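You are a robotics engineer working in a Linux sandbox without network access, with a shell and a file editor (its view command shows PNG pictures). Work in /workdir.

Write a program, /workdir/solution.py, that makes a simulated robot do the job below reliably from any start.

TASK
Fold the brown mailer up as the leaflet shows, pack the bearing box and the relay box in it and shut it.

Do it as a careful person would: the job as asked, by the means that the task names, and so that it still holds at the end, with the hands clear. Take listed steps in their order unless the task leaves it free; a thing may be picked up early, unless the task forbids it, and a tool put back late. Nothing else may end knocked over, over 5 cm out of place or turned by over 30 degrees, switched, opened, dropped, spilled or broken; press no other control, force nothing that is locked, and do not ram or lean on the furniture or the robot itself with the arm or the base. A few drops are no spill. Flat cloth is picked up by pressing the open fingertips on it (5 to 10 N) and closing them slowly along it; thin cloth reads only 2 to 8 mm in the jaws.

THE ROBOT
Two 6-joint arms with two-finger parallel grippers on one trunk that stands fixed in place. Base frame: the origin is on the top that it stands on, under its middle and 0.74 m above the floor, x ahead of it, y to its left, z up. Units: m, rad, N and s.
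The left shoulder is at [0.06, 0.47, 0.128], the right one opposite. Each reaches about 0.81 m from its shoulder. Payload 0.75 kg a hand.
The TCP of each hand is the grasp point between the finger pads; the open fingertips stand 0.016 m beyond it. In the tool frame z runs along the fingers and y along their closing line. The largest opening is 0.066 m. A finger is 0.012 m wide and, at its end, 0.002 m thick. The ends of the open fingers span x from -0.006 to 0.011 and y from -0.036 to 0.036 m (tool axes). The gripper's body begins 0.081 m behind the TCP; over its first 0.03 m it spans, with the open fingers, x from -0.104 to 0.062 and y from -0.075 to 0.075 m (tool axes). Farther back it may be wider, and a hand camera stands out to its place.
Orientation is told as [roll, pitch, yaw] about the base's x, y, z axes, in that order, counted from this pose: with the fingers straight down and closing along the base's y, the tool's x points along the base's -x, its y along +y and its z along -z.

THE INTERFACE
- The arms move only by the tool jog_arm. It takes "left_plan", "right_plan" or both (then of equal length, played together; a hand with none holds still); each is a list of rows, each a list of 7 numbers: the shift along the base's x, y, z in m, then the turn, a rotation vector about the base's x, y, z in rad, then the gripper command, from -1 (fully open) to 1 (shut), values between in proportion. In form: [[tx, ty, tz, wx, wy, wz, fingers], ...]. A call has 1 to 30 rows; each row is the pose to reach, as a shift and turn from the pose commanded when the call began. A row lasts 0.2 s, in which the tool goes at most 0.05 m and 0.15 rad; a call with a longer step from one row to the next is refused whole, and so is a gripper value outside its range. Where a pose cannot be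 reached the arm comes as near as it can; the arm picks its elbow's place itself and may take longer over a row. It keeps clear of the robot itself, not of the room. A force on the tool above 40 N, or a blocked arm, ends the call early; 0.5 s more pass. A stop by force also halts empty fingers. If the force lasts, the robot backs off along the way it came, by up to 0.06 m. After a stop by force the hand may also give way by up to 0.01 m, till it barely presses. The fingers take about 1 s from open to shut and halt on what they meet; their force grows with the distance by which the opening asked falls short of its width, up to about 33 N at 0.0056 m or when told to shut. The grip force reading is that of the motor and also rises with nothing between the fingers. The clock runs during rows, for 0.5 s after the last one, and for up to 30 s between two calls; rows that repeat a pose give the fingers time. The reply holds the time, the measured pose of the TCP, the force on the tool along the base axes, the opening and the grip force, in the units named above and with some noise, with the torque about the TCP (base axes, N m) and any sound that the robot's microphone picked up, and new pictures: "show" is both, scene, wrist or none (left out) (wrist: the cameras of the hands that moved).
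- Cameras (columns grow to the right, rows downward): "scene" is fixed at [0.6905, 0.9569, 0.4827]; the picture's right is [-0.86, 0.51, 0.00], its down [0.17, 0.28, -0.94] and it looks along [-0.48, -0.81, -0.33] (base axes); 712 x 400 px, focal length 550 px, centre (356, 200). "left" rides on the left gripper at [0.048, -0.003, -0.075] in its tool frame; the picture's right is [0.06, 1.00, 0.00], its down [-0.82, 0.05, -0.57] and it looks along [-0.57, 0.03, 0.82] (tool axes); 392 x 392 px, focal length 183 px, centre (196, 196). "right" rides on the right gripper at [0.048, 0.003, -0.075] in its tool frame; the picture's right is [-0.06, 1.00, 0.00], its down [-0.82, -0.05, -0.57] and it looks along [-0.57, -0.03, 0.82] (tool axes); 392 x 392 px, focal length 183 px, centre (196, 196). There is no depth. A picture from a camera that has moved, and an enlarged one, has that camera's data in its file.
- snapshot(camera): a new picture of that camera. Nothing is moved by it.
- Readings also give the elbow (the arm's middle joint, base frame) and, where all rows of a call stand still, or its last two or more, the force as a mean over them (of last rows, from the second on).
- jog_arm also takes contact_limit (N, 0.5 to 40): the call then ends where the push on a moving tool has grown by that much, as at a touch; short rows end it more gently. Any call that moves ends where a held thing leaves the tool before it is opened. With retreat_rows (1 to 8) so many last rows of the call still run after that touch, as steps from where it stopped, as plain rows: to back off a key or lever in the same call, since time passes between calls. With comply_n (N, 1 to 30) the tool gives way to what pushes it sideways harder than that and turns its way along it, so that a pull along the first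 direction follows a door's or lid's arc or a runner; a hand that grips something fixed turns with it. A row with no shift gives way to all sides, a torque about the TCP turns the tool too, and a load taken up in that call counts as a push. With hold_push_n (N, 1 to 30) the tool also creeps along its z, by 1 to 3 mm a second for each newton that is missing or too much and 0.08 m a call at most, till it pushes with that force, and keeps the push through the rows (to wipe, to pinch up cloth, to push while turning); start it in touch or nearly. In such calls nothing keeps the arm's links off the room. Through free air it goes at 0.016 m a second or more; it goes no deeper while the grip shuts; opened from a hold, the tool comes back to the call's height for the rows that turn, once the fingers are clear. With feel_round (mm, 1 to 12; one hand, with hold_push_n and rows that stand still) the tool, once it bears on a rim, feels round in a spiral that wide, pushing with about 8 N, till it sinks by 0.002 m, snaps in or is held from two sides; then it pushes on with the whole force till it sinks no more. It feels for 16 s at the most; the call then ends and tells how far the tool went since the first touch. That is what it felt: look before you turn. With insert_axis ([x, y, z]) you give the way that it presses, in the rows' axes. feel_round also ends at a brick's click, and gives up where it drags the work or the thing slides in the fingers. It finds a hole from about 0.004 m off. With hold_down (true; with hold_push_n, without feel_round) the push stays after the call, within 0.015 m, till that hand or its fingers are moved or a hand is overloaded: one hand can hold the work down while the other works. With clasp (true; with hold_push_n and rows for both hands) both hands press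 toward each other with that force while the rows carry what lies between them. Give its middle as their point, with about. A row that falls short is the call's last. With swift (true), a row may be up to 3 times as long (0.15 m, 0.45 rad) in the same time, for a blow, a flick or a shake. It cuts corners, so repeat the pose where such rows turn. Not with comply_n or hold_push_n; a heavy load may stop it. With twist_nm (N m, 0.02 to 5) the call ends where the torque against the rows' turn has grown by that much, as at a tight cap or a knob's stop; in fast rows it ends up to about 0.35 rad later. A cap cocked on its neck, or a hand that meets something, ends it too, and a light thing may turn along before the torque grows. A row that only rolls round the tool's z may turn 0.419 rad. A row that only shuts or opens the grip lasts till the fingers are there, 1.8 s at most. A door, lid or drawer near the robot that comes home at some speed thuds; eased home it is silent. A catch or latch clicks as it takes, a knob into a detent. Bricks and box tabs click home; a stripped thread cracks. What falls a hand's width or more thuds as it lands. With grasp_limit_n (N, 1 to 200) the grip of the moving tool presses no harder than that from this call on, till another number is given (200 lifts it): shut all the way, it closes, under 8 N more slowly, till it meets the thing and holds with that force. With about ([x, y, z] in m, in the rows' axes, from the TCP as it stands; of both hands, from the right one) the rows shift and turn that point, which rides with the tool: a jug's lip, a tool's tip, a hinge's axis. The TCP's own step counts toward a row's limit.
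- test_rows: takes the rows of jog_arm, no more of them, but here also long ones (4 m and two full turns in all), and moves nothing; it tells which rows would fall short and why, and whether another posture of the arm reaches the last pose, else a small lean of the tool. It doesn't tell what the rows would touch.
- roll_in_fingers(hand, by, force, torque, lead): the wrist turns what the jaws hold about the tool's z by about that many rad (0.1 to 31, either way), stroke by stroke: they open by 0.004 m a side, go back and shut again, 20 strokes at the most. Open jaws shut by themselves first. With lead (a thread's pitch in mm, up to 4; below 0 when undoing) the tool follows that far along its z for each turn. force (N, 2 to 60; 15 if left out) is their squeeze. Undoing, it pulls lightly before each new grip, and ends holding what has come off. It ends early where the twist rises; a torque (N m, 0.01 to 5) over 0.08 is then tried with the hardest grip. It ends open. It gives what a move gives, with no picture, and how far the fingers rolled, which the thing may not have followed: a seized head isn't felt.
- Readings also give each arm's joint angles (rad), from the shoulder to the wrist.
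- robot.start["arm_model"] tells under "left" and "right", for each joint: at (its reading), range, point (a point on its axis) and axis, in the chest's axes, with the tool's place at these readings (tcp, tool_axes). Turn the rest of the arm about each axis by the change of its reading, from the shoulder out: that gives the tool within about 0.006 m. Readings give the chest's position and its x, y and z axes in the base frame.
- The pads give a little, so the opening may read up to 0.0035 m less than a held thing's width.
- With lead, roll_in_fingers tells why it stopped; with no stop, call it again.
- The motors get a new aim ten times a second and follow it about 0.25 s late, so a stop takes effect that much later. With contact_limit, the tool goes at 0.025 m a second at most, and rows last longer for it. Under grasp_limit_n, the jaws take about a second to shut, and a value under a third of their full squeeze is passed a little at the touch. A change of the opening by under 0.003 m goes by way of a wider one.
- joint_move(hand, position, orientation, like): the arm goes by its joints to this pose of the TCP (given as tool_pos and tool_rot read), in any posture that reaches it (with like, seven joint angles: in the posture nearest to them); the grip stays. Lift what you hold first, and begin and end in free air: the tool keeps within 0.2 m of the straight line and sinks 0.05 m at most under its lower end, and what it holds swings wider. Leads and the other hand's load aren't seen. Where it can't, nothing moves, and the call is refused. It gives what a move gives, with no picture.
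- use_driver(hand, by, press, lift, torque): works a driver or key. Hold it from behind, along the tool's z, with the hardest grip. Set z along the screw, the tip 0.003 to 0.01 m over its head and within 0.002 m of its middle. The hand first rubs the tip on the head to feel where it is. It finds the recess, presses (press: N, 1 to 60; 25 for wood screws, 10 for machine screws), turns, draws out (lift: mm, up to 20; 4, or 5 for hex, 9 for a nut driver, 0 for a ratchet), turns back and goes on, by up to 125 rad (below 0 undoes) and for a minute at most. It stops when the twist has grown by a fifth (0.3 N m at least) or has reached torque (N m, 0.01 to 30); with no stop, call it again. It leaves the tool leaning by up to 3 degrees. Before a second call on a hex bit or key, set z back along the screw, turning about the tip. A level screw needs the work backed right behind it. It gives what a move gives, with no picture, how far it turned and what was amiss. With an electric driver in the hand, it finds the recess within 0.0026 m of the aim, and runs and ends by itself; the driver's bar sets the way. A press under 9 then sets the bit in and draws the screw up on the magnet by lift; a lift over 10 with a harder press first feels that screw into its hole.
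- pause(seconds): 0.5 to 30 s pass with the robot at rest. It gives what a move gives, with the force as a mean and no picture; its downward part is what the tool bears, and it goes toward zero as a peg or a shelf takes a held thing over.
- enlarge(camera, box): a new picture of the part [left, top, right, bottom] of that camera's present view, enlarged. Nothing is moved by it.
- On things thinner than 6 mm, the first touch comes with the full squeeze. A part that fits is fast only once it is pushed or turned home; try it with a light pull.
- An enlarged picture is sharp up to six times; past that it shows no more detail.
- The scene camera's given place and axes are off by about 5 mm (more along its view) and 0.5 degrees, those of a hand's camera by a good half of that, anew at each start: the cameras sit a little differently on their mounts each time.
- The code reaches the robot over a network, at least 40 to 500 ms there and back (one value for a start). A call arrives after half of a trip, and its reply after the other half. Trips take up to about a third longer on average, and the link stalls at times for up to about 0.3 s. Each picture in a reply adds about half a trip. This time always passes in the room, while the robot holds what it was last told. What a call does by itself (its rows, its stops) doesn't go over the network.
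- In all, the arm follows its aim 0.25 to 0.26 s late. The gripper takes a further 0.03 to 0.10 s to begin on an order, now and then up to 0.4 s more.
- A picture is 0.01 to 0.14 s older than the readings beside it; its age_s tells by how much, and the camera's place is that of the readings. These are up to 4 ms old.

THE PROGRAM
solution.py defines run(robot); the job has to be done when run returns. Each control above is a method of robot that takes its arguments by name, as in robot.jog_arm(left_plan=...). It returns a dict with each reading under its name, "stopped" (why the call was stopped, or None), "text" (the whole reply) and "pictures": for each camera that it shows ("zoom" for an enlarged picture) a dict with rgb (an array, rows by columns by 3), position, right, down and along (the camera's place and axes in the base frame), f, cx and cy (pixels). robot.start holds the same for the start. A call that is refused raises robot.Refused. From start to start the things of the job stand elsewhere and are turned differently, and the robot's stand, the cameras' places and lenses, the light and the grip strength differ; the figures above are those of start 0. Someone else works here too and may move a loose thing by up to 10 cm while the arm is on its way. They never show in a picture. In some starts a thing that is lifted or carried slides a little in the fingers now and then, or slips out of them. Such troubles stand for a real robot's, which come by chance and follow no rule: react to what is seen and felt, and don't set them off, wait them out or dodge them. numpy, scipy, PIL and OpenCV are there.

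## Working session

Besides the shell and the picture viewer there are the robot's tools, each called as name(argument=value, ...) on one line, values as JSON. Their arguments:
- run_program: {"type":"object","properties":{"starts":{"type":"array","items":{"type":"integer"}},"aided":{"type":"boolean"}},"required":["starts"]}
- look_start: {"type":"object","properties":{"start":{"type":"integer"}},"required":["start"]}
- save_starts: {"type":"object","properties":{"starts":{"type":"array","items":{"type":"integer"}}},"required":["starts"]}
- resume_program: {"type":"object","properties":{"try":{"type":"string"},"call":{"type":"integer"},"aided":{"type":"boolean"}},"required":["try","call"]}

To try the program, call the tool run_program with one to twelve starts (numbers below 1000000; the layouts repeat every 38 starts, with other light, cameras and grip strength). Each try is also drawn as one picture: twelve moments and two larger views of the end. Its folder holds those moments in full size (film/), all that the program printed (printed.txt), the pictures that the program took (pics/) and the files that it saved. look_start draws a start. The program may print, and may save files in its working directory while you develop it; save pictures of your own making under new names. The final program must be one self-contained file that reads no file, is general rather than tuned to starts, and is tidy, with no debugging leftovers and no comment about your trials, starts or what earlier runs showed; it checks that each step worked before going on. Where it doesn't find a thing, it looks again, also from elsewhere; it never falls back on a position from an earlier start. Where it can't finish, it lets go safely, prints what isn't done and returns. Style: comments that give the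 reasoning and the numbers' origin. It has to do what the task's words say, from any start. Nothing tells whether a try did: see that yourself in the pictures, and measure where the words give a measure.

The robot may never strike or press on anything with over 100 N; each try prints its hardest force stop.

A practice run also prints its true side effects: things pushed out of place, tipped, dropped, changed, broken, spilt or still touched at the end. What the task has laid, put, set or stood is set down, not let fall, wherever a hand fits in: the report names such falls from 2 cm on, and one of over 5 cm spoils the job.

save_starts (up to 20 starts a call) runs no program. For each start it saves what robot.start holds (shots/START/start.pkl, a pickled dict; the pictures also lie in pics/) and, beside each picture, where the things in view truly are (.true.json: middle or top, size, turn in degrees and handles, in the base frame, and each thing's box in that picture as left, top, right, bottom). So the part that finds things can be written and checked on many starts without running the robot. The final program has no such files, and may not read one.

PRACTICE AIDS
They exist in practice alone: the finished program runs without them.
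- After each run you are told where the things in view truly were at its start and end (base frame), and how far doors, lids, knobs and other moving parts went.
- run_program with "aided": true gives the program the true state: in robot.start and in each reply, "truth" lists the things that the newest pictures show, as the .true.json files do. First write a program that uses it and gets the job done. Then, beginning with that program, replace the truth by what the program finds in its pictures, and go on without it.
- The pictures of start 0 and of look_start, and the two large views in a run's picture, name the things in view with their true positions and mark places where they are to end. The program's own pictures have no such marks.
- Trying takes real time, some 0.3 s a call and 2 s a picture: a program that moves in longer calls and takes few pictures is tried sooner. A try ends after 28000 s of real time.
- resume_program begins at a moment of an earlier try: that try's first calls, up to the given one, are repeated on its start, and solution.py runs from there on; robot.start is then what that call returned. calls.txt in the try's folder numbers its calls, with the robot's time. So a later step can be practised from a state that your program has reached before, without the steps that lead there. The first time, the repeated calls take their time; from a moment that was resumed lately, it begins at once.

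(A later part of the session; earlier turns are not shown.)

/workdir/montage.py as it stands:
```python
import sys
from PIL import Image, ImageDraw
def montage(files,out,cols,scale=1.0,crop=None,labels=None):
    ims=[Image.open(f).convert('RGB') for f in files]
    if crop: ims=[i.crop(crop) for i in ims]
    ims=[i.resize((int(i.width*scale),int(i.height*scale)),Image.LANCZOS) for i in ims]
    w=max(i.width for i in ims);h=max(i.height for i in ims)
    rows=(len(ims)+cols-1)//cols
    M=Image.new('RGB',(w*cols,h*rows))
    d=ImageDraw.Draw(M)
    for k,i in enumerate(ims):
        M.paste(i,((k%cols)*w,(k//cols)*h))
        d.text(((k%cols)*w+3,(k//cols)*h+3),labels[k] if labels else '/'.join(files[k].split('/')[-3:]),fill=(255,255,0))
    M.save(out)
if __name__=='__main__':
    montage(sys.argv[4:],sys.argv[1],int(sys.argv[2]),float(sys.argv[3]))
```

View /workdir/pics/m1.png

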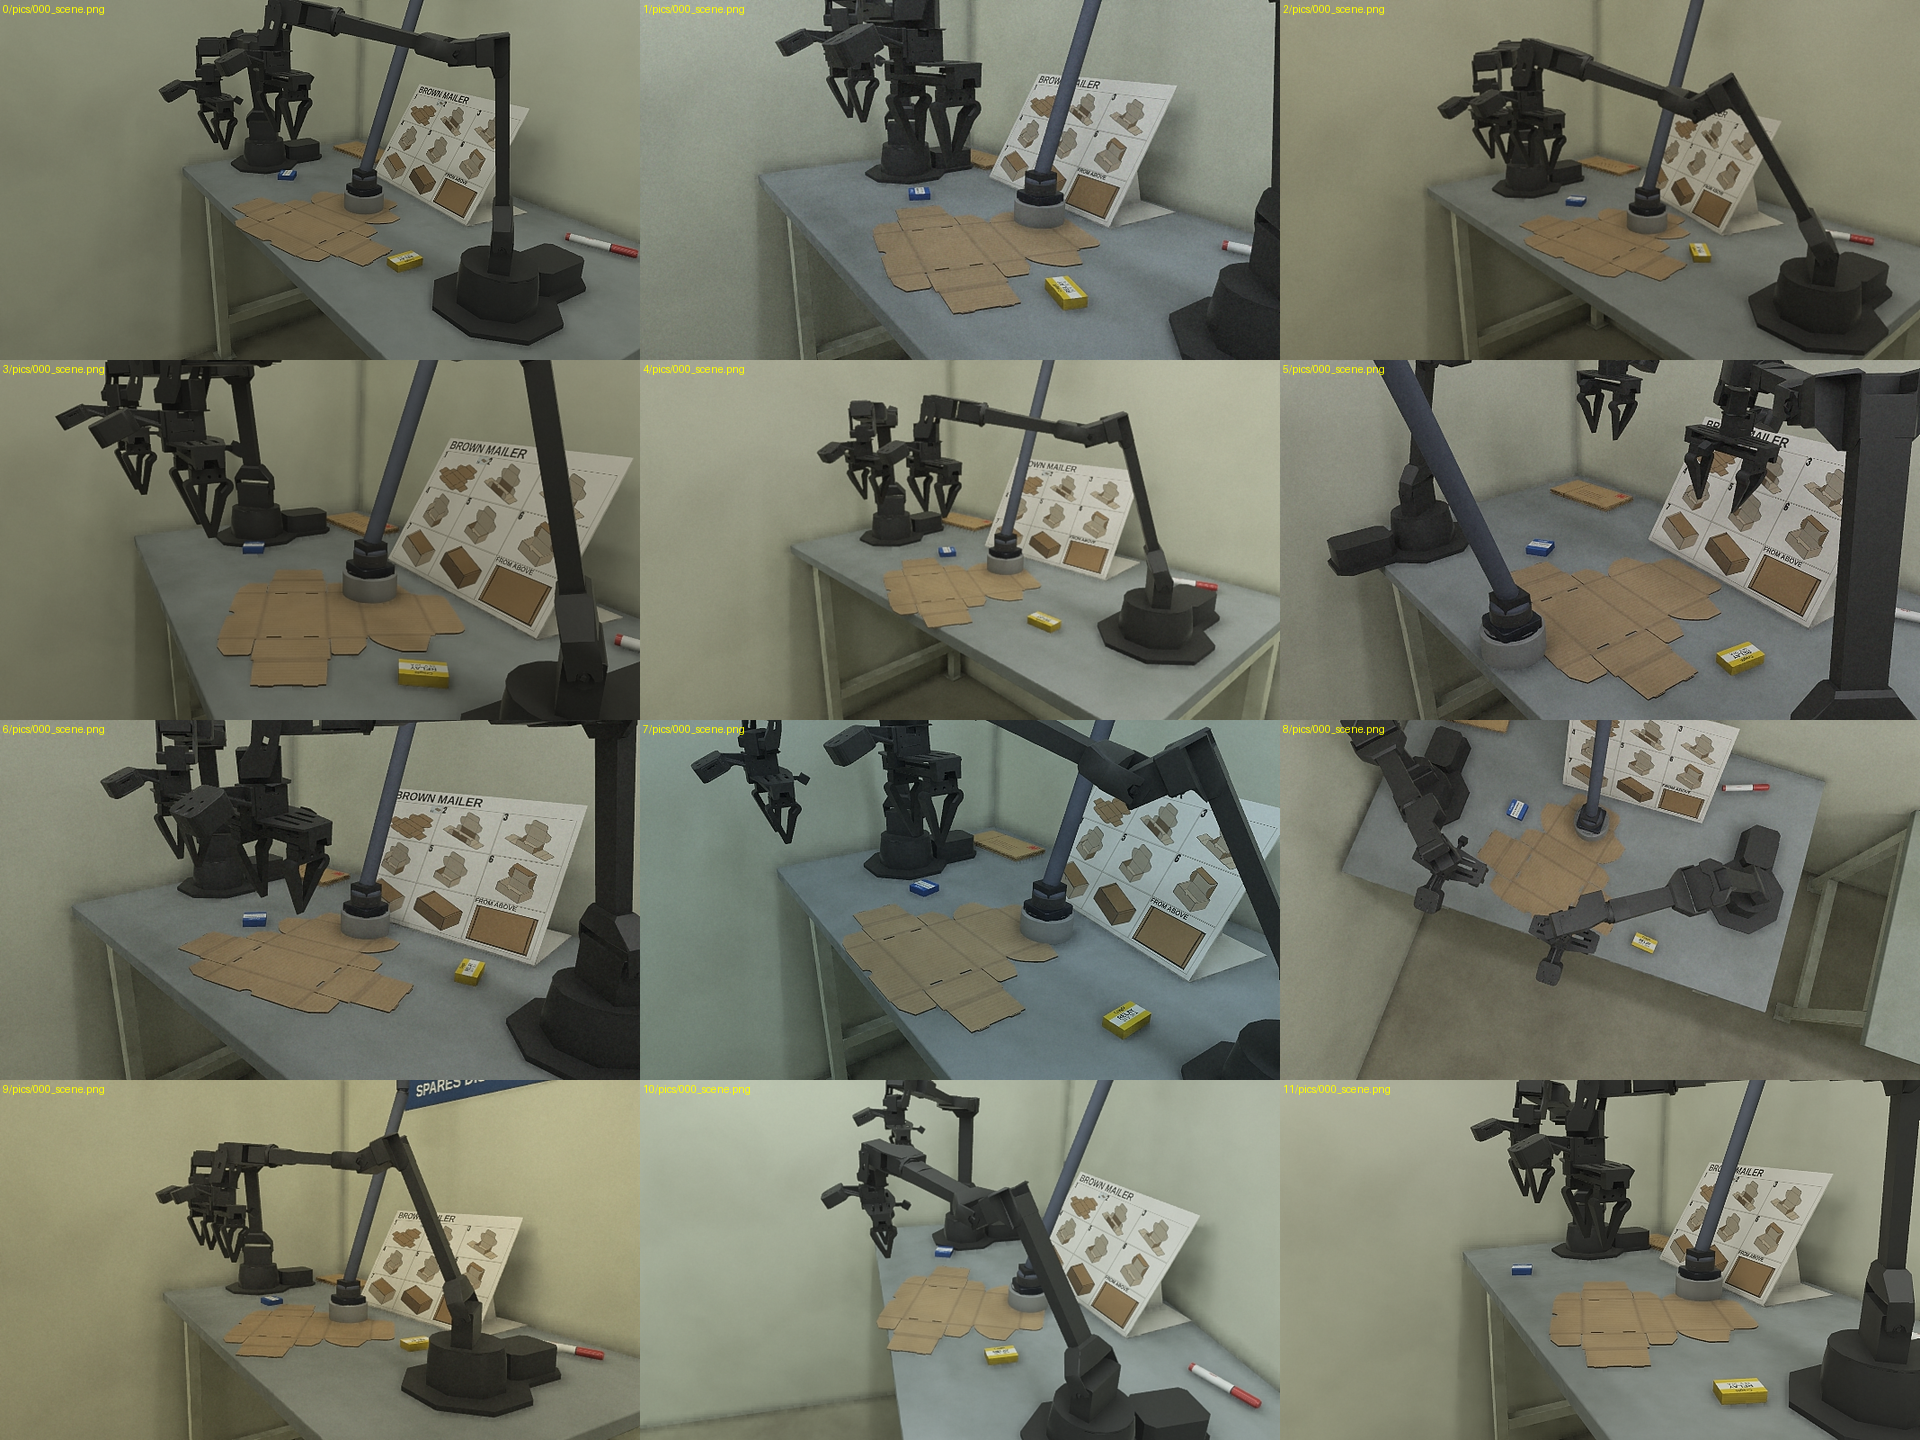

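```bash
cd /workdir; python3 -c "import mujoco;print(mujoco.__version__)"; python3 - <<'EOF'
import json,pickle,numpy as np,collections
np.set_printoptions(precision=4,suppress=True)
A=collections.defaultdict(list)
for s in range(20):
    T={}
    for c in ['scene','left','right']:
        for t in json.load(open(f'/workdir/shots/{s}/pics/000_{c}.true.json'))['things']: T[t['name']]=t
    m=T['brown mailer']; a=np.radians(m['yaw']); 
    try:
        d=np.array(T['brown mailer right inner wall']['handles'][0])-T['brown mailer left inner wall']['handles'][0]
        a=np.arctan2(d[1],d[0])
    except KeyError: pass
    R=np.array([[np.cos(a),-np.sin(a),0],[np.sin(a),np.cos(a),0],[0,0,1]]); c=np.array(m['centre'])*[1,1,0]
    for n,t in T.items():
        if 'moves' in t:
            A[n].append(np.r_[R.T@(t['centre']-c),R.T@(t['pivot']-c),R.T@t['axis'],R.T@(t.get('handles',[c])[0]-c),t['shut_open']])
    print(s,[n.replace('brown mailer ','') for n in T if 'moves' not in T[n]])
for n,v in sorted(A.items()): print(n,len(v),np.mean(v,0))
EOF
```

```text
3.10.0
0 ['brown mailer', 'bearing box', 'inside', 'relay box']
1 ['brown mailer', 'bearing box', 'inside', 'relay box']
2 ['brown mailer', 'bearing box', 'inside', 'relay box']
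3 ['brown mailer', 'bearing box', 'inside', 'relay box']
4 ['brown mailer', 'bearing box', 'inside', 'relay box']
5 ['brown mailer', 'bearing box', 'inside', 'relay box', 'leaflet']
6 ['brown mailer', 'bearing box', 'inside', 'relay box']
7 ['brown mailer', 'bearing box', 'inside', 'relay box']
8 ['brown mailer', 'bearing box', 'inside', 'relay box']
9 ['brown mailer', 'bearing box', 'inside', 'relay box']
10 ['brown mailer', 'bearing box', 'inside', 'relay box']
11 ['brown mailer', 'bearing box', 'inside', 'relay box']
12 ['brown mailer', 'bearing box', 'inside', 'relay box']
13 ['brown mailer', 'bearing box', 'inside', 'relay box']
14 ['brown mailer', 'bearing box', 'inside', 'relay box', 'leaflet']
15 ['brown mailer', 'bearing box', 'inside', 'relay box']
16 ['brown mailer', 'bearing box', 'inside', 'relay box']
17 ['brown mailer', 'bearing box', 'inside', 'relay box']
18 ['brown mailer', 'bearing box', 'inside', 'relay box']
19 ['brown mailer', 'bearing box', 'inside', 'relay box']
brown mailer back wall 19 [ 0.0001  0.0838  0.002   0.0001  0.054   0.002   0.9999 -0.0005  0.
  0.      0.      0.     90.      0.    ]
brown mailer front wall 17 [-0.     -0.0832  0.002  -0.     -0.0541  0.002  -0.9994  0.0007  0.
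  0.      0.      0.     90.      0.    ]
brown mailer left back ear 14 [-0.1136  0.0824  0.002  -0.0899  0.0843  0.002   0.0004  1.0001  0.
 -0.1318  0.0784  0.002  90.      0.    ]
brown mailer left front ear 17 [-0.1136 -0.0819  0.002  -0.0899 -0.0842  0.002   0.0007  0.9994  0.
 -0.1319 -0.0781  0.002  90.      0.    ]
brown mailer left inner wall 17 [-0.1881 -0.      0.002  -0.1591 -0.      0.002  -0.0004  0.9997  0.
 -0.2094  0.      0.002  90.      0.    ]
brown mailer left lid wing 5 [-0.1035  0.1665  0.002  -0.0823  0.1641  0.002   0.0008  1.0038  0.
 -0.1242  0.1773  0.002  90.      0.    ]
brown mailer left outer wall 18 [-0.1231  0.0001  0.002  -0.0934  0.      0.002   0.0004  0.9997  0.
  0.      0.      0.     90.      0.    ]
brown mailer left wall top 17 [-0.1559  0.0001  0.002  -0.1523  0.0001  0.002   0.0001  1.      0.
  0.      0.      0.     90.      0.    ]
brown mailer lid 4 [ 0.0003  0.1654  0.002  -0.      0.1129  0.002   1.0013 -0.0016  0.
  0.      0.      0.     90.      0.    ]
brown mailer right back ear 16 [ 0.1138  0.0821  0.002   0.0899  0.0842  0.002  -0.0002 -0.9993  0.
  0.1319  0.0781  0.002  90.      0.    ]
brown mailer right front ear 18 [ 0.1137 -0.0822  0.002   0.0899 -0.0842  0.002  -0.0004 -0.9992  0.
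  0.1319 -0.0784  0.002  90.      0.    ]
brown mailer right inner wall 18 [ 0.1883 -0.0002  0.002   0.1591 -0.0002  0.002  -0.0008 -0.9996  0.
  0.2095  0.      0.002  90.      0.    ]
brown mailer right lid wing 9 [ 0.1037  0.1655  0.002   0.0823  0.1635  0.002  -0.0011 -1.0005  0.
  0.124   0.1766  0.002  90.      0.    ]
brown mailer right outer wall 19 [ 0.1229 -0.0001  0.002   0.0933 -0.0001  0.002  -0.0005 -0.9999  0.
  0.      0.      0.     90.      0.    ]
brown mailer right wall top 18 [ 0.1558 -0.0001  0.002   0.1523 -0.0001  0.002  -0.0008 -0.9996  0.
  0.      0.      0.     90.      0.    ]
brown mailer tuck flap 2 [-0.0004  0.2441  0.002  -0.0004  0.218   0.002   1.0045  0.0013  0.
 -0.0006  0.2621  0.002  90.      0.    ]
```

```bash
cd /workdir; cat > solution.py <<'EOF'
import numpy as np, pickle
from PIL import Image
def run(robot):
    s=robot.start
    p=s['pictures']['scene']
    m=[t for t in s['truth'] if t['name']=='brown mailer'][0]
    a=np.radians(m['yaw']); R=np.array([[np.cos(a),-np.sin(a),0],[np.sin(a),np.cos(a),0],[0,0,1]])
    def pr(X):
        d=X-np.array(p['position']); z=d@p['along']
        return np.array([p['cx']+p['f']*(d@p['right'])/z,p['cy']+p['f']*(d@p['down'])/z])
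    for q,w in [((0,0.07,0),150),((0,0.2,0),60),((0.13,0,0),60),((-0.13,0,0),60),((0,-0.05,0),60),((0.1,0.13,0),60),((-0.1,0.13,0),60)]:
        u,v=pr(m['centre']+R@q)
        r=robot.enlarge(camera='scene',box=[int(u-w),int(max(0,v-w*.56)),int(u+w),int(min(400,v+w*.56))])
    import os,sys
    print(os.getcwd(), sys.version)
EOF
```

```text
(no output)
```

run_program(starts=[8,5], aided=true)

```text
start 8: the program ran to its end; ended at 3 s after 7 calls; force stops 0; side effects: none; picture: runs/003_start8/film.png
truly, at the start (base frame, m): brown mailer middle [0.195, -0.059, 0.002], turned 77.0 degrees; bearing box middle [0.026, -0.217, 0.008], turned 175.0 degrees; brown mailer inside top [0.191, -0.058, 0.003], turned 77.0 degrees; relay box middle [0.277, 0.245, 0.009], turned 84.0 degrees; brown mailer right front ear middle [0.3, 0.034, 0.002], turned to -0.0 degrees (shut 90.0, open 0.0); brown mailer right wall top middle [0.23, 0.093, 0.002], turned to 0.0 degrees (shut 90.0, open 0.0); brown mailer right outer wall middle [0.222, 0.061, 0.002], turned to -0.0 degrees (shut 90.0, open 0.0); brown mailer right inner wall middle [0.237, 0.125, 0.002], turned to 0.0 degrees (shut 90.0, open 0.0); brown mailer front wall middle [0.276, -0.077, 0.002], turned to 0.0 degrees (shut 90.0, open 0.0); brown mailer left front ear middle [0.249, -0.188, 0.002], turned to -0.0 degrees (shut 90.0, open 0.0); brown mailer right back ear middle [0.14, 0.071, 0.002], turned to 0.0 degrees (shut 90.0, open 0.0); brown mailer left outer wall middle [0.167, -0.178, 0.002], turned to -0.0 degrees (shut 90.0, open 0.0); brown mailer left wall top middle [0.16, -0.211, 0.002], turned to 0.0 degrees (shut 90.0, open 0.0); brown mailer left inner wall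 middle [0.153, -0.242, 0.002], turned to 0.0 degrees (shut 90.0, open 0.0); brown mailer back wall middle [0.113, -0.04, 0.002], turned to -0.0 degrees (shut 90.0, open 0.0); brown mailer left back ear middle [0.089, -0.151, 0.002], turned to 0.0 degrees (shut 90.0, open 0.0)
truly, at the end (base frame, m): brown mailer middle [0.195, -0.059, 0.002], turned 77.0 degrees; bearing box middle [0.026, -0.217, 0.008], turned 175.0 degrees; brown mailer inside top [0.191, -0.058, 0.003], turned 77.0 degrees; relay box middle [0.277, 0.245, 0.009], turned 84.0 degrees; brown mailer right front ear middle [0.3, 0.034, 0.002], turned to -0.0 degrees (shut 90.0, open 0.0); brown mailer right wall top middle [0.23, 0.093, 0.002], turned to 0.0 degrees (shut 90.0, open 0.0); brown mailer right outer wall middle [0.222, 0.061, 0.002], turned to -0.0 degrees (shut 90.0, open 0.0); brown mailer right inner wall middle [0.237, 0.125, 0.002], turned to 0.0 degrees (shut 90.0, open 0.0); brown mailer front wall middle [0.276, -0.077, 0.002], turned to 0.0 degrees (shut 90.0, open 0.0); brown mailer left front ear middle [0.249, -0.188, 0.002], turned to -0.0 degrees (shut 90.0, open 0.0); brown mailer right back ear middle [0.14, 0.071, 0.002], turned to 0.0 degrees (shut 90.0, open 0.0); brown mailer left outer wall middle [0.167, -0.178, 0.002], turned to -0.0 degrees (shut 90.0, open 0.0); brown mailer left wall top middle [0.16, -0.211, 0.002], turned to 0.0 degrees (shut 90.0, open 0.0); brown mailer left inner wall middle [0.153, -0.242, 0.002], turned to 0.0 degrees (shut 90.0, open 0.0); brown mailer back wall middle [0.113, -0.04, 0.002], turned to -0.0 degrees (shut 90.0, open 0.0); brown mailer left back ear middle [0.089, -0.151, 0.002], turned to 0.0 degrees (shut 90.0, open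 0.0)
truly, parts that move: brown mailer right front ear turns from 90 (shut) to 0 (open) degrees: -0 at the start, -0 to -0 on the way, -0 at the end; brown mailer right wall top turns from 90 (shut) to 0 (open) degrees: 0 at the start, 0 to 0 on the way, 0 at the end; brown mailer right outer wall turns from 90 (shut) to 0 (open) degrees: -0 at the start, -0 to -0 on the way, -0 at the end; brown mailer right inner wall turns from 90 (shut) to 0 (open) degrees: 0 at the start, 0 to 0 on the way, 0 at the end; brown mailer front wall turns from 90 (shut) to 0 (open) degrees: 0 at the start, 0 to 0 on the way, 0 at the end; brown mailer left front ear turns from 90 (shut) to 0 (open) degrees: -0 at the start, -0 to -0 on the way, -0 at the end; brown mailer right back ear turns from 90 (shut) to 0 (open) degrees: 0 at the start, 0 to 0 on the way, 0 at the end; brown mailer left outer wall turns from 90 (shut) to 0 (open) degrees: -0 at the start, -0 to -0 on the way, -0 at the end
/workdir/runs/003_start8 3.13.15 (main, Aug  5 2026, 12:25:43) [GCC 15.3.0]

start 5: the program ran to its end; ended at 1 s after 7 calls; force stops 0; side effects: none; picture: runs/003_start5/film.png
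truly, at the start (base frame, m): brown mailer middle [0.142, -0.005, 0.002], turned -95.0 degrees; bearing box middle [0.232, 0.26, 0.008], turned -59.0 degrees; brown mailer inside top [0.146, -0.005, 0.003], turned -95.0 degrees; relay box middle [0.235, -0.252, 0.009], turned 166.0 degrees; brown mailer right lid wing middle [0.298, -0.123, 0.002], turned to 0.0 degrees (shut 90.0, open 0.0); leaflet middle [0.513, -0.084, 0.133], turned -98.0 degrees; brown mailer lid middle [0.307, -0.02, 0.002], turned to -0.0 degrees (shut 90.0, open 0.0); brown mailer right back ear middle [0.214, -0.126, 0.002], turned to 0.0 degrees (shut 90.0, open 0.0); brown mailer tuck flap middle [0.385, -0.027, 0.002], turned to -0.0 degrees (shut 90.0, open 0.0); brown mailer back wall middle [0.226, -0.013, 0.002], turned to -0.0 degrees (shut 90.0, open 0.0); brown mailer left lid wing middle [0.317, 0.083, 0.002], turned to 0.0 degrees (shut 90.0, open 0.0); brown mailer right outer wall middle [0.131, -0.128, 0.002], turned to -0.0 degrees (shut 90.0, open 0.0); brown mailer right wall top middle [0.128, -0.16, 0.002], turned to 0.0 degrees (shut 90.0, open 0.0); brown mailer left back ear middle [0.234, 0.101, 0.002], turned to 0.0 degrees (shut 90.0, open 0.0); brown mailer right inner wall middle [0.125, -0.192, 0.002], turned to 0.0 degrees (shut 90.0, open 0.0); brown mailer left wall top middle [0.156, 0.15, 0.002], turned to 0.0 degrees (shut 90.0, open 0.0)
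truly, at the end (base frame, m): brown mailer middle [0.142, -0.005, 0.002], turned -95.0 degrees; bearing box middle [0.232, 0.26, 0.008], turned -59.0 degrees; brown mailer inside top [0.146, -0.005, 0.003], turned -95.0 degrees; relay box middle [0.235, -0.252, 0.009], turned 166.0 degrees; brown mailer right lid wing middle [0.298, -0.123, 0.002], turned to 0.0 degrees (shut 90.0, open 0.0); leaflet middle [0.513, -0.084, 0.133], turned -98.0 degrees; brown mailer lid middle [0.307, -0.02, 0.002], turned to -0.0 degrees (shut 90.0, open 0.0); brown mailer right back ear middle [0.214, -0.126, 0.002], turned to 0.0 degrees (shut 90.0, open 0.0); brown mailer tuck flap middle [0.385, -0.027, 0.002], turned to -0.0 degrees (shut 90.0, open 0.0); brown mailer back wall middle [0.226, -0.013, 0.002], turned to -0.0 degrees (shut 90.0, open 0.0); brown mailer left lid wing middle [0.317, 0.083, 0.002], turned to 0.0 degrees (shut 90.0, open 0.0); brown mailer right outer wall middle [0.131, -0.128, 0.002], turned to -0.0 degrees (shut 90.0, open 0.0); brown mailer right wall top middle [0.128, -0.16, 0.002], turned to 0.0 degrees (shut 90.0, open 0.0); brown mailer left back ear middle [0.234, 0.101, 0.002], turned to 0.0 degrees (shut 90.0, open 0.0); brown mailer right inner wall middle [0.125, -0.192, 0.002], turned to 0.0 degrees (shut 90.0, open 0.0); brown mailer left wall top middle [0.156, 0.15, 0.002], turned to 0.0 degrees (shut 90.0, open 0.0)
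truly, parts that move: brown mailer right lid wing turns from 90 (shut) to 0 (open) degrees: 0 at the start, 0 to 0 on the way, 0 at the end; brown mailer lid turns from 90 (shut) to 0 (open) degrees: -0 at the start, -0 to -0 on the way, -0 at the end; brown mailer right back ear turns from 90 (shut) to 0 (open) degrees: 0 at the start, 0 to 0 on the way, 0 at the end; brown mailer tuck flap turns from 90 (shut) to 0 (open) degrees: -0 at the start, -0 to -0 on the way, -0 at the end; brown mailer back wall turns from 90 (shut) to 0 (open) degrees: -0 at the start, -0 to -0 on the way, -0 at the end; brown mailer left lid wing turns from 90 (shut) to 0 (open) degrees: 0 at the start, 0 to 0 on the way, 0 at the end; brown mailer right outer wall turns from 90 (shut) to 0 (open) degrees: -0 at the start, -0 to -0 on the way, -0 at the end; brown mailer right wall top turns from 90 (shut) to 0 (open) degrees: 0 at the start, 0 to 0 on the way, 0 at the end
/workdir/runs/003_start5 3.13.15 (main, Aug  5 2026, 12:25:43) [GCC 15.3.0]
```

```bash
cd /workdir; cat > ortho.py <<'EOF'
import json,numpy as np,cv2,glob
from PIL import Image
def load(f):
    p=json.load(open(f.replace('.png','.json'))); p['rgb']=np.array(Image.open(f).convert('RGB')); return p
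def proj(p,X):
    d=X-np.array(p['position']); z=d@np.array(p['along'])
    return np.stack([p['cx']+p['f']*(d@np.array(p['right']))/z,p['cy']+p['f']*(d@np.array(p['down']))/z],-1)
def ortho(ps,c,a,res=0.0003,xr=(-.24,.24),yr=(-.13,.29),z=0.003):
    R=np.array([[np.cos(a),-np.sin(a),0],[np.sin(a),np.cos(a),0],[0,0,1]])
    xs=np.arange(*xr,res);ys=np.arange(yr[1],yr[0],-res)
    X,Y=np.meshgrid(xs,ys);P=np.stack([X,Y,0*X+z],-1)@R.T+[c[0],c[1],0]
    out=np.zeros(X.shape+(3,),np.uint8)
    for p in ps:
        uv=proj(p,P).astype(np.float32)-.5
        im=cv2.remap(p['rgb'],uv[...,0],uv[...,1],cv2.INTER_LINEAR)
        h,w=p['rgb'].shape[:2]
        ok=(uv[...,0]>1)&(uv[...,0]<w-2)&(uv[...,1]>1)&(uv[...,1]<h-2)
        out[ok]=im[ok]
    return out,xs,ys
if __name__=='__main__':
    for n,c,a in [('003_start8',(.195,-.059),77),('003_start5',(.142,-.005),-95)]:
        ps=[load(f) for f in sorted(glob.glob(f'runs/{n}/pics/*zoom.png'))]
        o,xs,ys=ortho(ps,c,np.radians(a))
        for v in np.arange(-.24,.3,.02):
            i=int(round((v-xs[0])/.0003)); cv2.line(o,(i,0),(i,12),(255,0,0)); cv2.putText(o,'%d'%round(v*1000),(i-12,25),0,.4,(255,0,0))
            i=int(round((ys[0]-v)/.0003)); cv2.line(o,(0,i),(12,i),(255,0,0)); cv2.putText(o,'%d'%round(v*1000),(14,i+4),0,.4,(255,0,0))
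        Image.fromarray(o).save(f'pics/ortho_{n}.png')
EOF
python3 ortho.py
```

```text
(no output)
```

View /workdir/pics/ortho_003_start8.png

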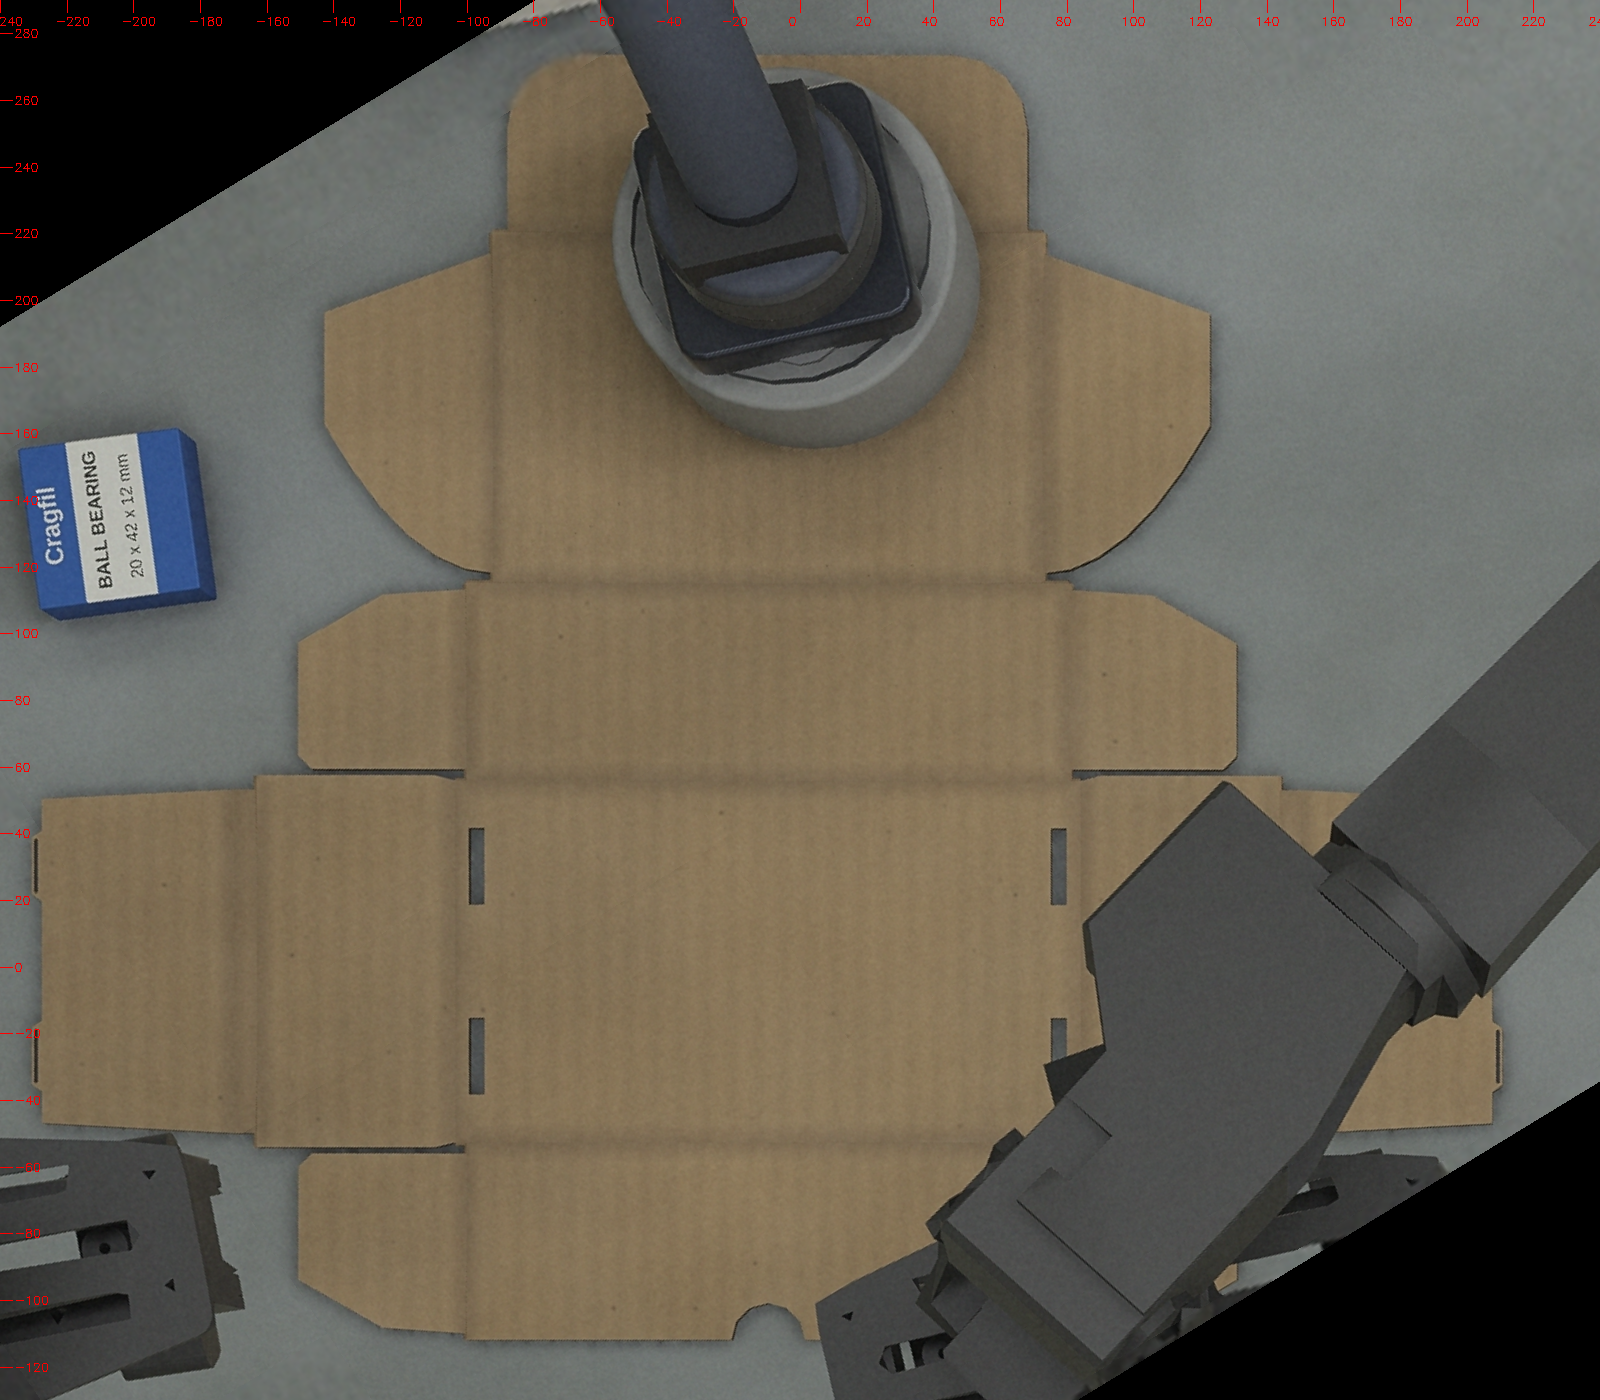

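View /workdir/pics/ortho_003_start5.png

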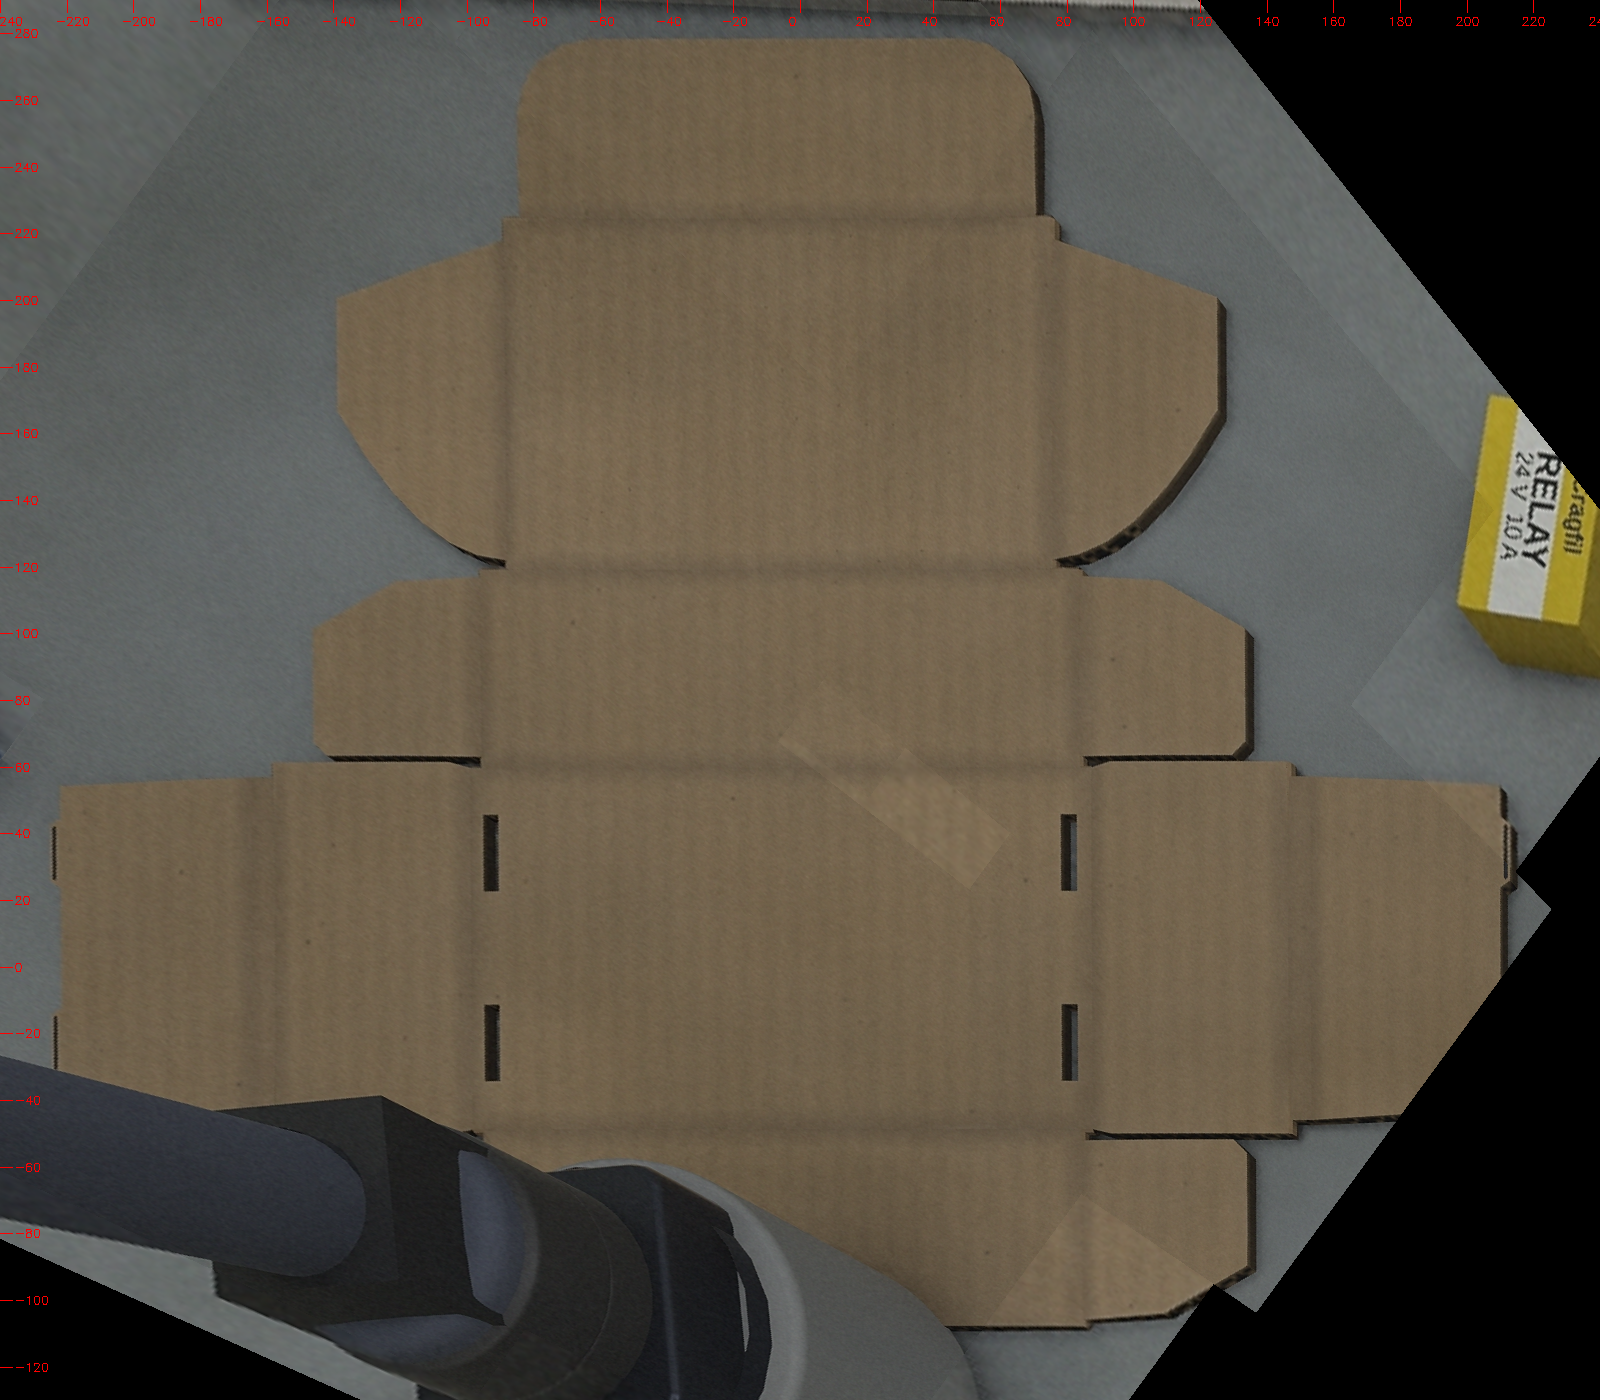

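```bash
mkdir -p /workdir/dev; cd /workdir; cat > dev/kin.py <<'EOF'
import numpy as np
from scipy.spatial.transform import Rotation as Rot
DOWN=np.diag([-1.,1.,-1.])
def rv(v): return Rot.from_rotvec(v).as_matrix()
def logR(R): return Rot.from_matrix(R).as_rotvec()
def Rz(a): return rv([0,0,a])
def pose(R,p):
    T=np.eye(4);T[:3,:3]=R;T[:3,3]=p;return T
def inv(T):
    return pose(T[:3,:3].T,-T[:3,:3].T@T[:3,3])
def read_pose(r,s):
    return pose(Rot.from_euler('xyz',r[s+'_tool_rot']).as_matrix()@DOWN,r[s+'_tool_pos'])
J6=[0,1,3,4,5,6]
def read_q(r,s): return np.array(r[s+'_joint angles'])[J6]
class Chain:
    def __init__(s,start,side):
        m=start['arm_model'][side]
        C=np.array(start['chest axes']).T; c=np.array(start['chest position'])
        s.q0=np.array(m['at'])[J6]; s.range=np.array(m['range'])[J6]
        s.pt=np.array(m['point'])[J6]@C.T+c
        s.ax=np.array(m['axis'])[J6]@C.T; s.ax/=np.linalg.norm(s.ax,axis=1)[:,None]
        s.T0=pose(Rot.from_matrix(C@np.array(m['tool_axes']).T).as_matrix(),C@m['tcp']+c)
    def fk(s,q,full=False):
        T=np.eye(4);P=[];A=[];Ts=[]
        for i in range(6):
            P.append(T[:3,:3]@s.pt[i]+T[:3,3]);A.append(T[:3,:3]@s.ax[i])
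            R=rv(s.ax[i]*(q[i]-s.q0[i])); T=T@pose(R,s.pt[i]-R@s.pt[i]);Ts.append(T)
        T=T@s.T0
        return (T,np.array(P),np.array(A)) if full else T
    def jac(s,q):
        T,P,A=s.fk(q,True)
        return T,np.vstack([np.cross(A,T[:3,3]-P).T,A.T])
    def ik(s,G,q):
        q=np.array(q,float)
        for _ in range(60):
            T,J=s.jac(q); e=np.r_[G[:3,3]-T[:3,3],logR(G[:3,:3]@T[:3,:3].T)]
            if np.abs(e).max()<1e-6: break
            d=np.linalg.solve(J.T@J+1e-6*np.eye(6),J.T@e); q+=d*min(1,.4/np.abs(d).max())
        return q
EOF
cat > solution.py <<'EOF'
import sys; sys.path.insert(0,'/workdir/dev')
from kin import *
import pickle,time
def run(robot):
    s=robot.start; log=[('start',None,s)]
    cmd={k:read_pose(s,k) for k in('left','right')}
    for k in cmd: cmd[k][:3,:3]=DOWN
    def go(k,G,show='none',g=-1):
        A=cmd[k]; d=G[:3,3]-A[:3,3]; w=logR(G[:3,:3]@A[:3,:3].T)
        n=int(max(np.linalg.norm(d)/.03,np.linalg.norm(w)/.12))+1
        rows=[[*(d*t),*(w*t),g] for t in np.arange(1,n+1)/n]; rows+= [rows[-1]]*2
        t=time.time()
        r=robot.jog_arm(**{k+'_plan':np.array(rows).tolist()},show=show); cmd[k]=G.copy()
        r['wall']=time.time()-t
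        log.append((k,G.copy(),r)); return r
    m=[t for t in s['truth'] if t['name']=='brown mailer'][0]; c=np.array(m['centre'])
    d=np.array([0,0,.1])-cmd['left'][:3,3]
    print(robot.test_rows(left_plan=[[*d,0,0,0,-1]])['text'])
    d=cmd['right'][:3,3]-cmd['left'][:3,3]
    print(robot.test_rows(left_plan=[[*(d*t),0,0,0,-1] for t in (.2,.3,.4,.5,.6,1)])['text'])
    rng=np.random.default_rng(0)
    for k,sg in(('left',1),('right',-1)):
        o='right' if k=='left' else 'left'
        go(o,pose(Rz(sg*.6)@DOWN,[.28,-sg*.3,.22]))
        for i in range(16):
            yaw=-sg*np.pi/2+sg*(1.6-3.2*i/15)
            R=rv([-sg*rng.uniform(-.1,.6),rng.uniform(-.3,.3),0])@Rz(yaw)@DOWN
            R=R@rv([0,.3,0])
            al=R@[-.57,0,.82]+ .25*R@[.82,0,.57]; al/=np.linalg.norm(al)
            cam=c+[0,sg*.03,0]-al*rng.uniform(.2,.26)
            p=cam-R@[.048,0,-.075]; p[2]=max(p[2],.07)
            r=go(k,pose(R,p),'wrist')
            if r['stopped']: print(k,i,r['stopped'])
    print(r['text'])
    pickle.dump(log,open('log.pkl','wb'))
EOF
```

```text
(no output)
```

run_program(starts=[7], aided=true)

```text
start 7: the program ran to its end; ended at 67 s after 36 calls; force stops 0; side effects: none; picture: runs/004_start7/film.png
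truly, at the start (base frame, m): brown mailer middle [0.238, -0.049, 0.002], turned 91.0 degrees; bearing box middle [0.104, -0.296, 0.008], turned -76.0 degrees; brown mailer inside top [0.234, -0.049, 0.003], turned 91.0 degrees; relay box middle [0.088, 0.269, 0.009], turned -176.0 degrees; brown mailer left front ear middle [0.321, -0.162, 0.002], turned to -0.0 degrees (shut 90.0, open 0.0); brown mailer right front ear middle [0.319, 0.066, 0.002], turned to -0.0 degrees (shut 90.0, open 0.0); brown mailer left inner wall middle [0.24, -0.237, 0.002], turned to 0.0 degrees (shut 90.0, open 0.0); brown mailer right outer wall middle [0.237, 0.074, 0.002], turned to -0.0 degrees (shut 90.0, open 0.0); brown mailer left wall top middle [0.239, -0.205, 0.002], turned to 0.0 degrees (shut 90.0, open 0.0); brown mailer right wall top middle [0.237, 0.107, 0.002], turned to 0.0 degrees (shut 90.0, open 0.0); brown mailer left outer wall middle [0.239, -0.172, 0.002], turned to -0.0 degrees (shut 90.0, open 0.0); brown mailer right inner wall middle [0.236, 0.139, 0.002], turned to 0.0 degrees (shut 90.0, open 0.0); brown mailer front wall middle [0.321, -0.048, 0.002], turned to 0.0 degrees (shut 90.0, open 0.0); brown mailer right back ear middle [0.155, 0.064, 0.002], turned to 0.0 degrees (shut 90.0, open 0.0); brown mailer back wall middle [0.154, -0.05, 0.002], turned to -0.0 degrees (shut 90.0, open 0.0); brown mailer left back ear middle [0.157, -0.163, 0.002], turned to 0.0 degrees (shut 90.0, open 0.0)
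truly, at the end (base frame, m): brown mailer middle [0.238, -0.049, 0.002], turned 91.0 degrees; bearing box middle [0.104, -0.296, 0.008], turned -76.0 degrees; brown mailer inside top [0.234, -0.049, 0.003], turned 91.0 degrees; relay box middle [0.088, 0.269, 0.009], turned -176.0 degrees; brown mailer left outer wall middle [0.239, -0.172, 0.002], turned to -0.0 degrees (shut 90.0, open 0.0); brown mailer left front ear middle [0.321, -0.162, 0.002], turned to -0.0 degrees (shut 90.0, open 0.0); brown mailer left wall top middle [0.239, -0.205, 0.002], turned to 0.0 degrees (shut 90.0, open 0.0); brown mailer left inner wall middle [0.24, -0.237, 0.002], turned to 0.0 degrees (shut 90.0, open 0.0); brown mailer left back ear middle [0.157, -0.163, 0.002], turned to 0.0 degrees (shut 90.0, open 0.0); brown mailer front wall middle [0.321, -0.048, 0.002], turned to 0.0 degrees (shut 90.0, open 0.0); brown mailer back wall middle [0.154, -0.05, 0.002], turned to -0.0 degrees (shut 90.0, open 0.0); brown mailer left lid wing middle [0.073, -0.154, 0.002], turned to 0.0 degrees (shut 90.0, open 0.0); brown mailer lid middle [0.073, -0.05, 0.002], turned to -0.0 degrees (shut 90.0, open 0.0); brown mailer right front ear middle [0.319, 0.066, 0.002], turned to -0.0 degrees (shut 90.0, open 0.0); brown mailer right inner wall middle [0.236, 0.139, 0.002], turned to 0.0 degrees (shut 90.0, open 0.0); brown mailer right outer wall middle [0.237, 0.074, 0.002], turned to -0.0 degrees (shut 90.0, open 0.0)
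truly, parts that move: brown mailer left front ear turns from 90 (shut) to 0 (open) degrees: -0 at the start, -0 to -0 on the way, -0 at the end; brown mailer right front ear turns from 90 (shut) to 0 (open) degrees: -0 at the start, -0 to -0 on the way, -0 at the end; brown mailer left inner wall turns from 90 (shut) to 0 (open) degrees: 0 at the start, 0 to 0 on the way, 0 at the end; brown mailer right outer wall turns from 90 (shut) to 0 (open) degrees: -0 at the start, -0 to -0 on the way, -0 at the end; brown mailer left wall top turns from 90 (shut) to 0 (open) degrees: 0 at the start, 0 to 0 on the way, 0 at the end; brown mailer right wall top turns from 90 (shut) to 0 (open) degrees: 0 at the start, 0 to 0 on the way, 0 at the end; brown mailer left outer wall turns from 90 (shut) to 0 (open) degrees: -0 at the start, -0 to -0 on the way, -0 at the end; brown mailer right inner wall turns from 90 (shut) to 0 (open) degrees: 0 at the start, 0 to 0 on the way, 0 at the end
left hand would fall short: row 1 (row 1: the arm would meet the robot's body; short by 0.05 m and 0.0 rad; no clear posture reaches the last pose from here; it does with the tool turned by [0.0, 0.524, 0.0] rad about the base axes)
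left hand would fall short: row 1, 2, 3, 4, 5, 6 (row 1: the arm is stretched; short by 0.039 m and 0.0 rad; no clear posture reaches the last pose from here)
time_s: 67.1
left_tool_pos: [0.2664, 0.3174, 0.2093]
left_tool_rot: [-0.119, -0.087, -0.587]
left_force: [2.1, -1.1, -1.0]
left_mean force: [1.61, -1.26, -0.64]
left_moment: [-0.01, -0.05, -0.02]
left_grip_width: 0.0661
left_grip_force: 0.0
left_joint angles: [0.541, -0.393, 0.0, 2.033, 0.124, 1.421, -0.065]
left_elbow: [0.0092, 0.5008, 0.4282]
right_tool_pos: [0.2726, -0.1646, 0.1415]
right_tool_rot: [-0.475, -0.025, 3.101]
right_force: [-1.4, 0.6, -8.4]
right_mean force: [-0.34, 0.87, -6.92]
right_moment: [0.17, -0.34, -0.11]
right_grip_width: 0.0661
right_grip_force: 0.0
right_joint angles: [0.787, -0.115, 0.0, 2.075, 0.435, 0.881, -2.538]
right_elbow: [0.0768, -0.453, 0.433]
right joints allow a turn about the tool's z of: [5.585, -0.524]
chest position: [0.0, -0.0001, 0.128]
chest axes: [[1.0, 0.0, 0.0], [0.0, 1.0, 0.0], [0.0, 0.0, 1.0]]
```

```bash
cd /workdir; R=$(ls -d runs/* | tail -1); python3 montage.py pics/m1.png 8 0.6 $(ls $R/pics/*.png | grep -v 000_); head -5 $R/calls.txt | cut -c1-300
```

```text
1 0.1 s test_rows
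2 0.2 s test_rows
3 2.4 s jog_arm
4 4.6 s jog_arm
5 6.1 s jog_arm
```

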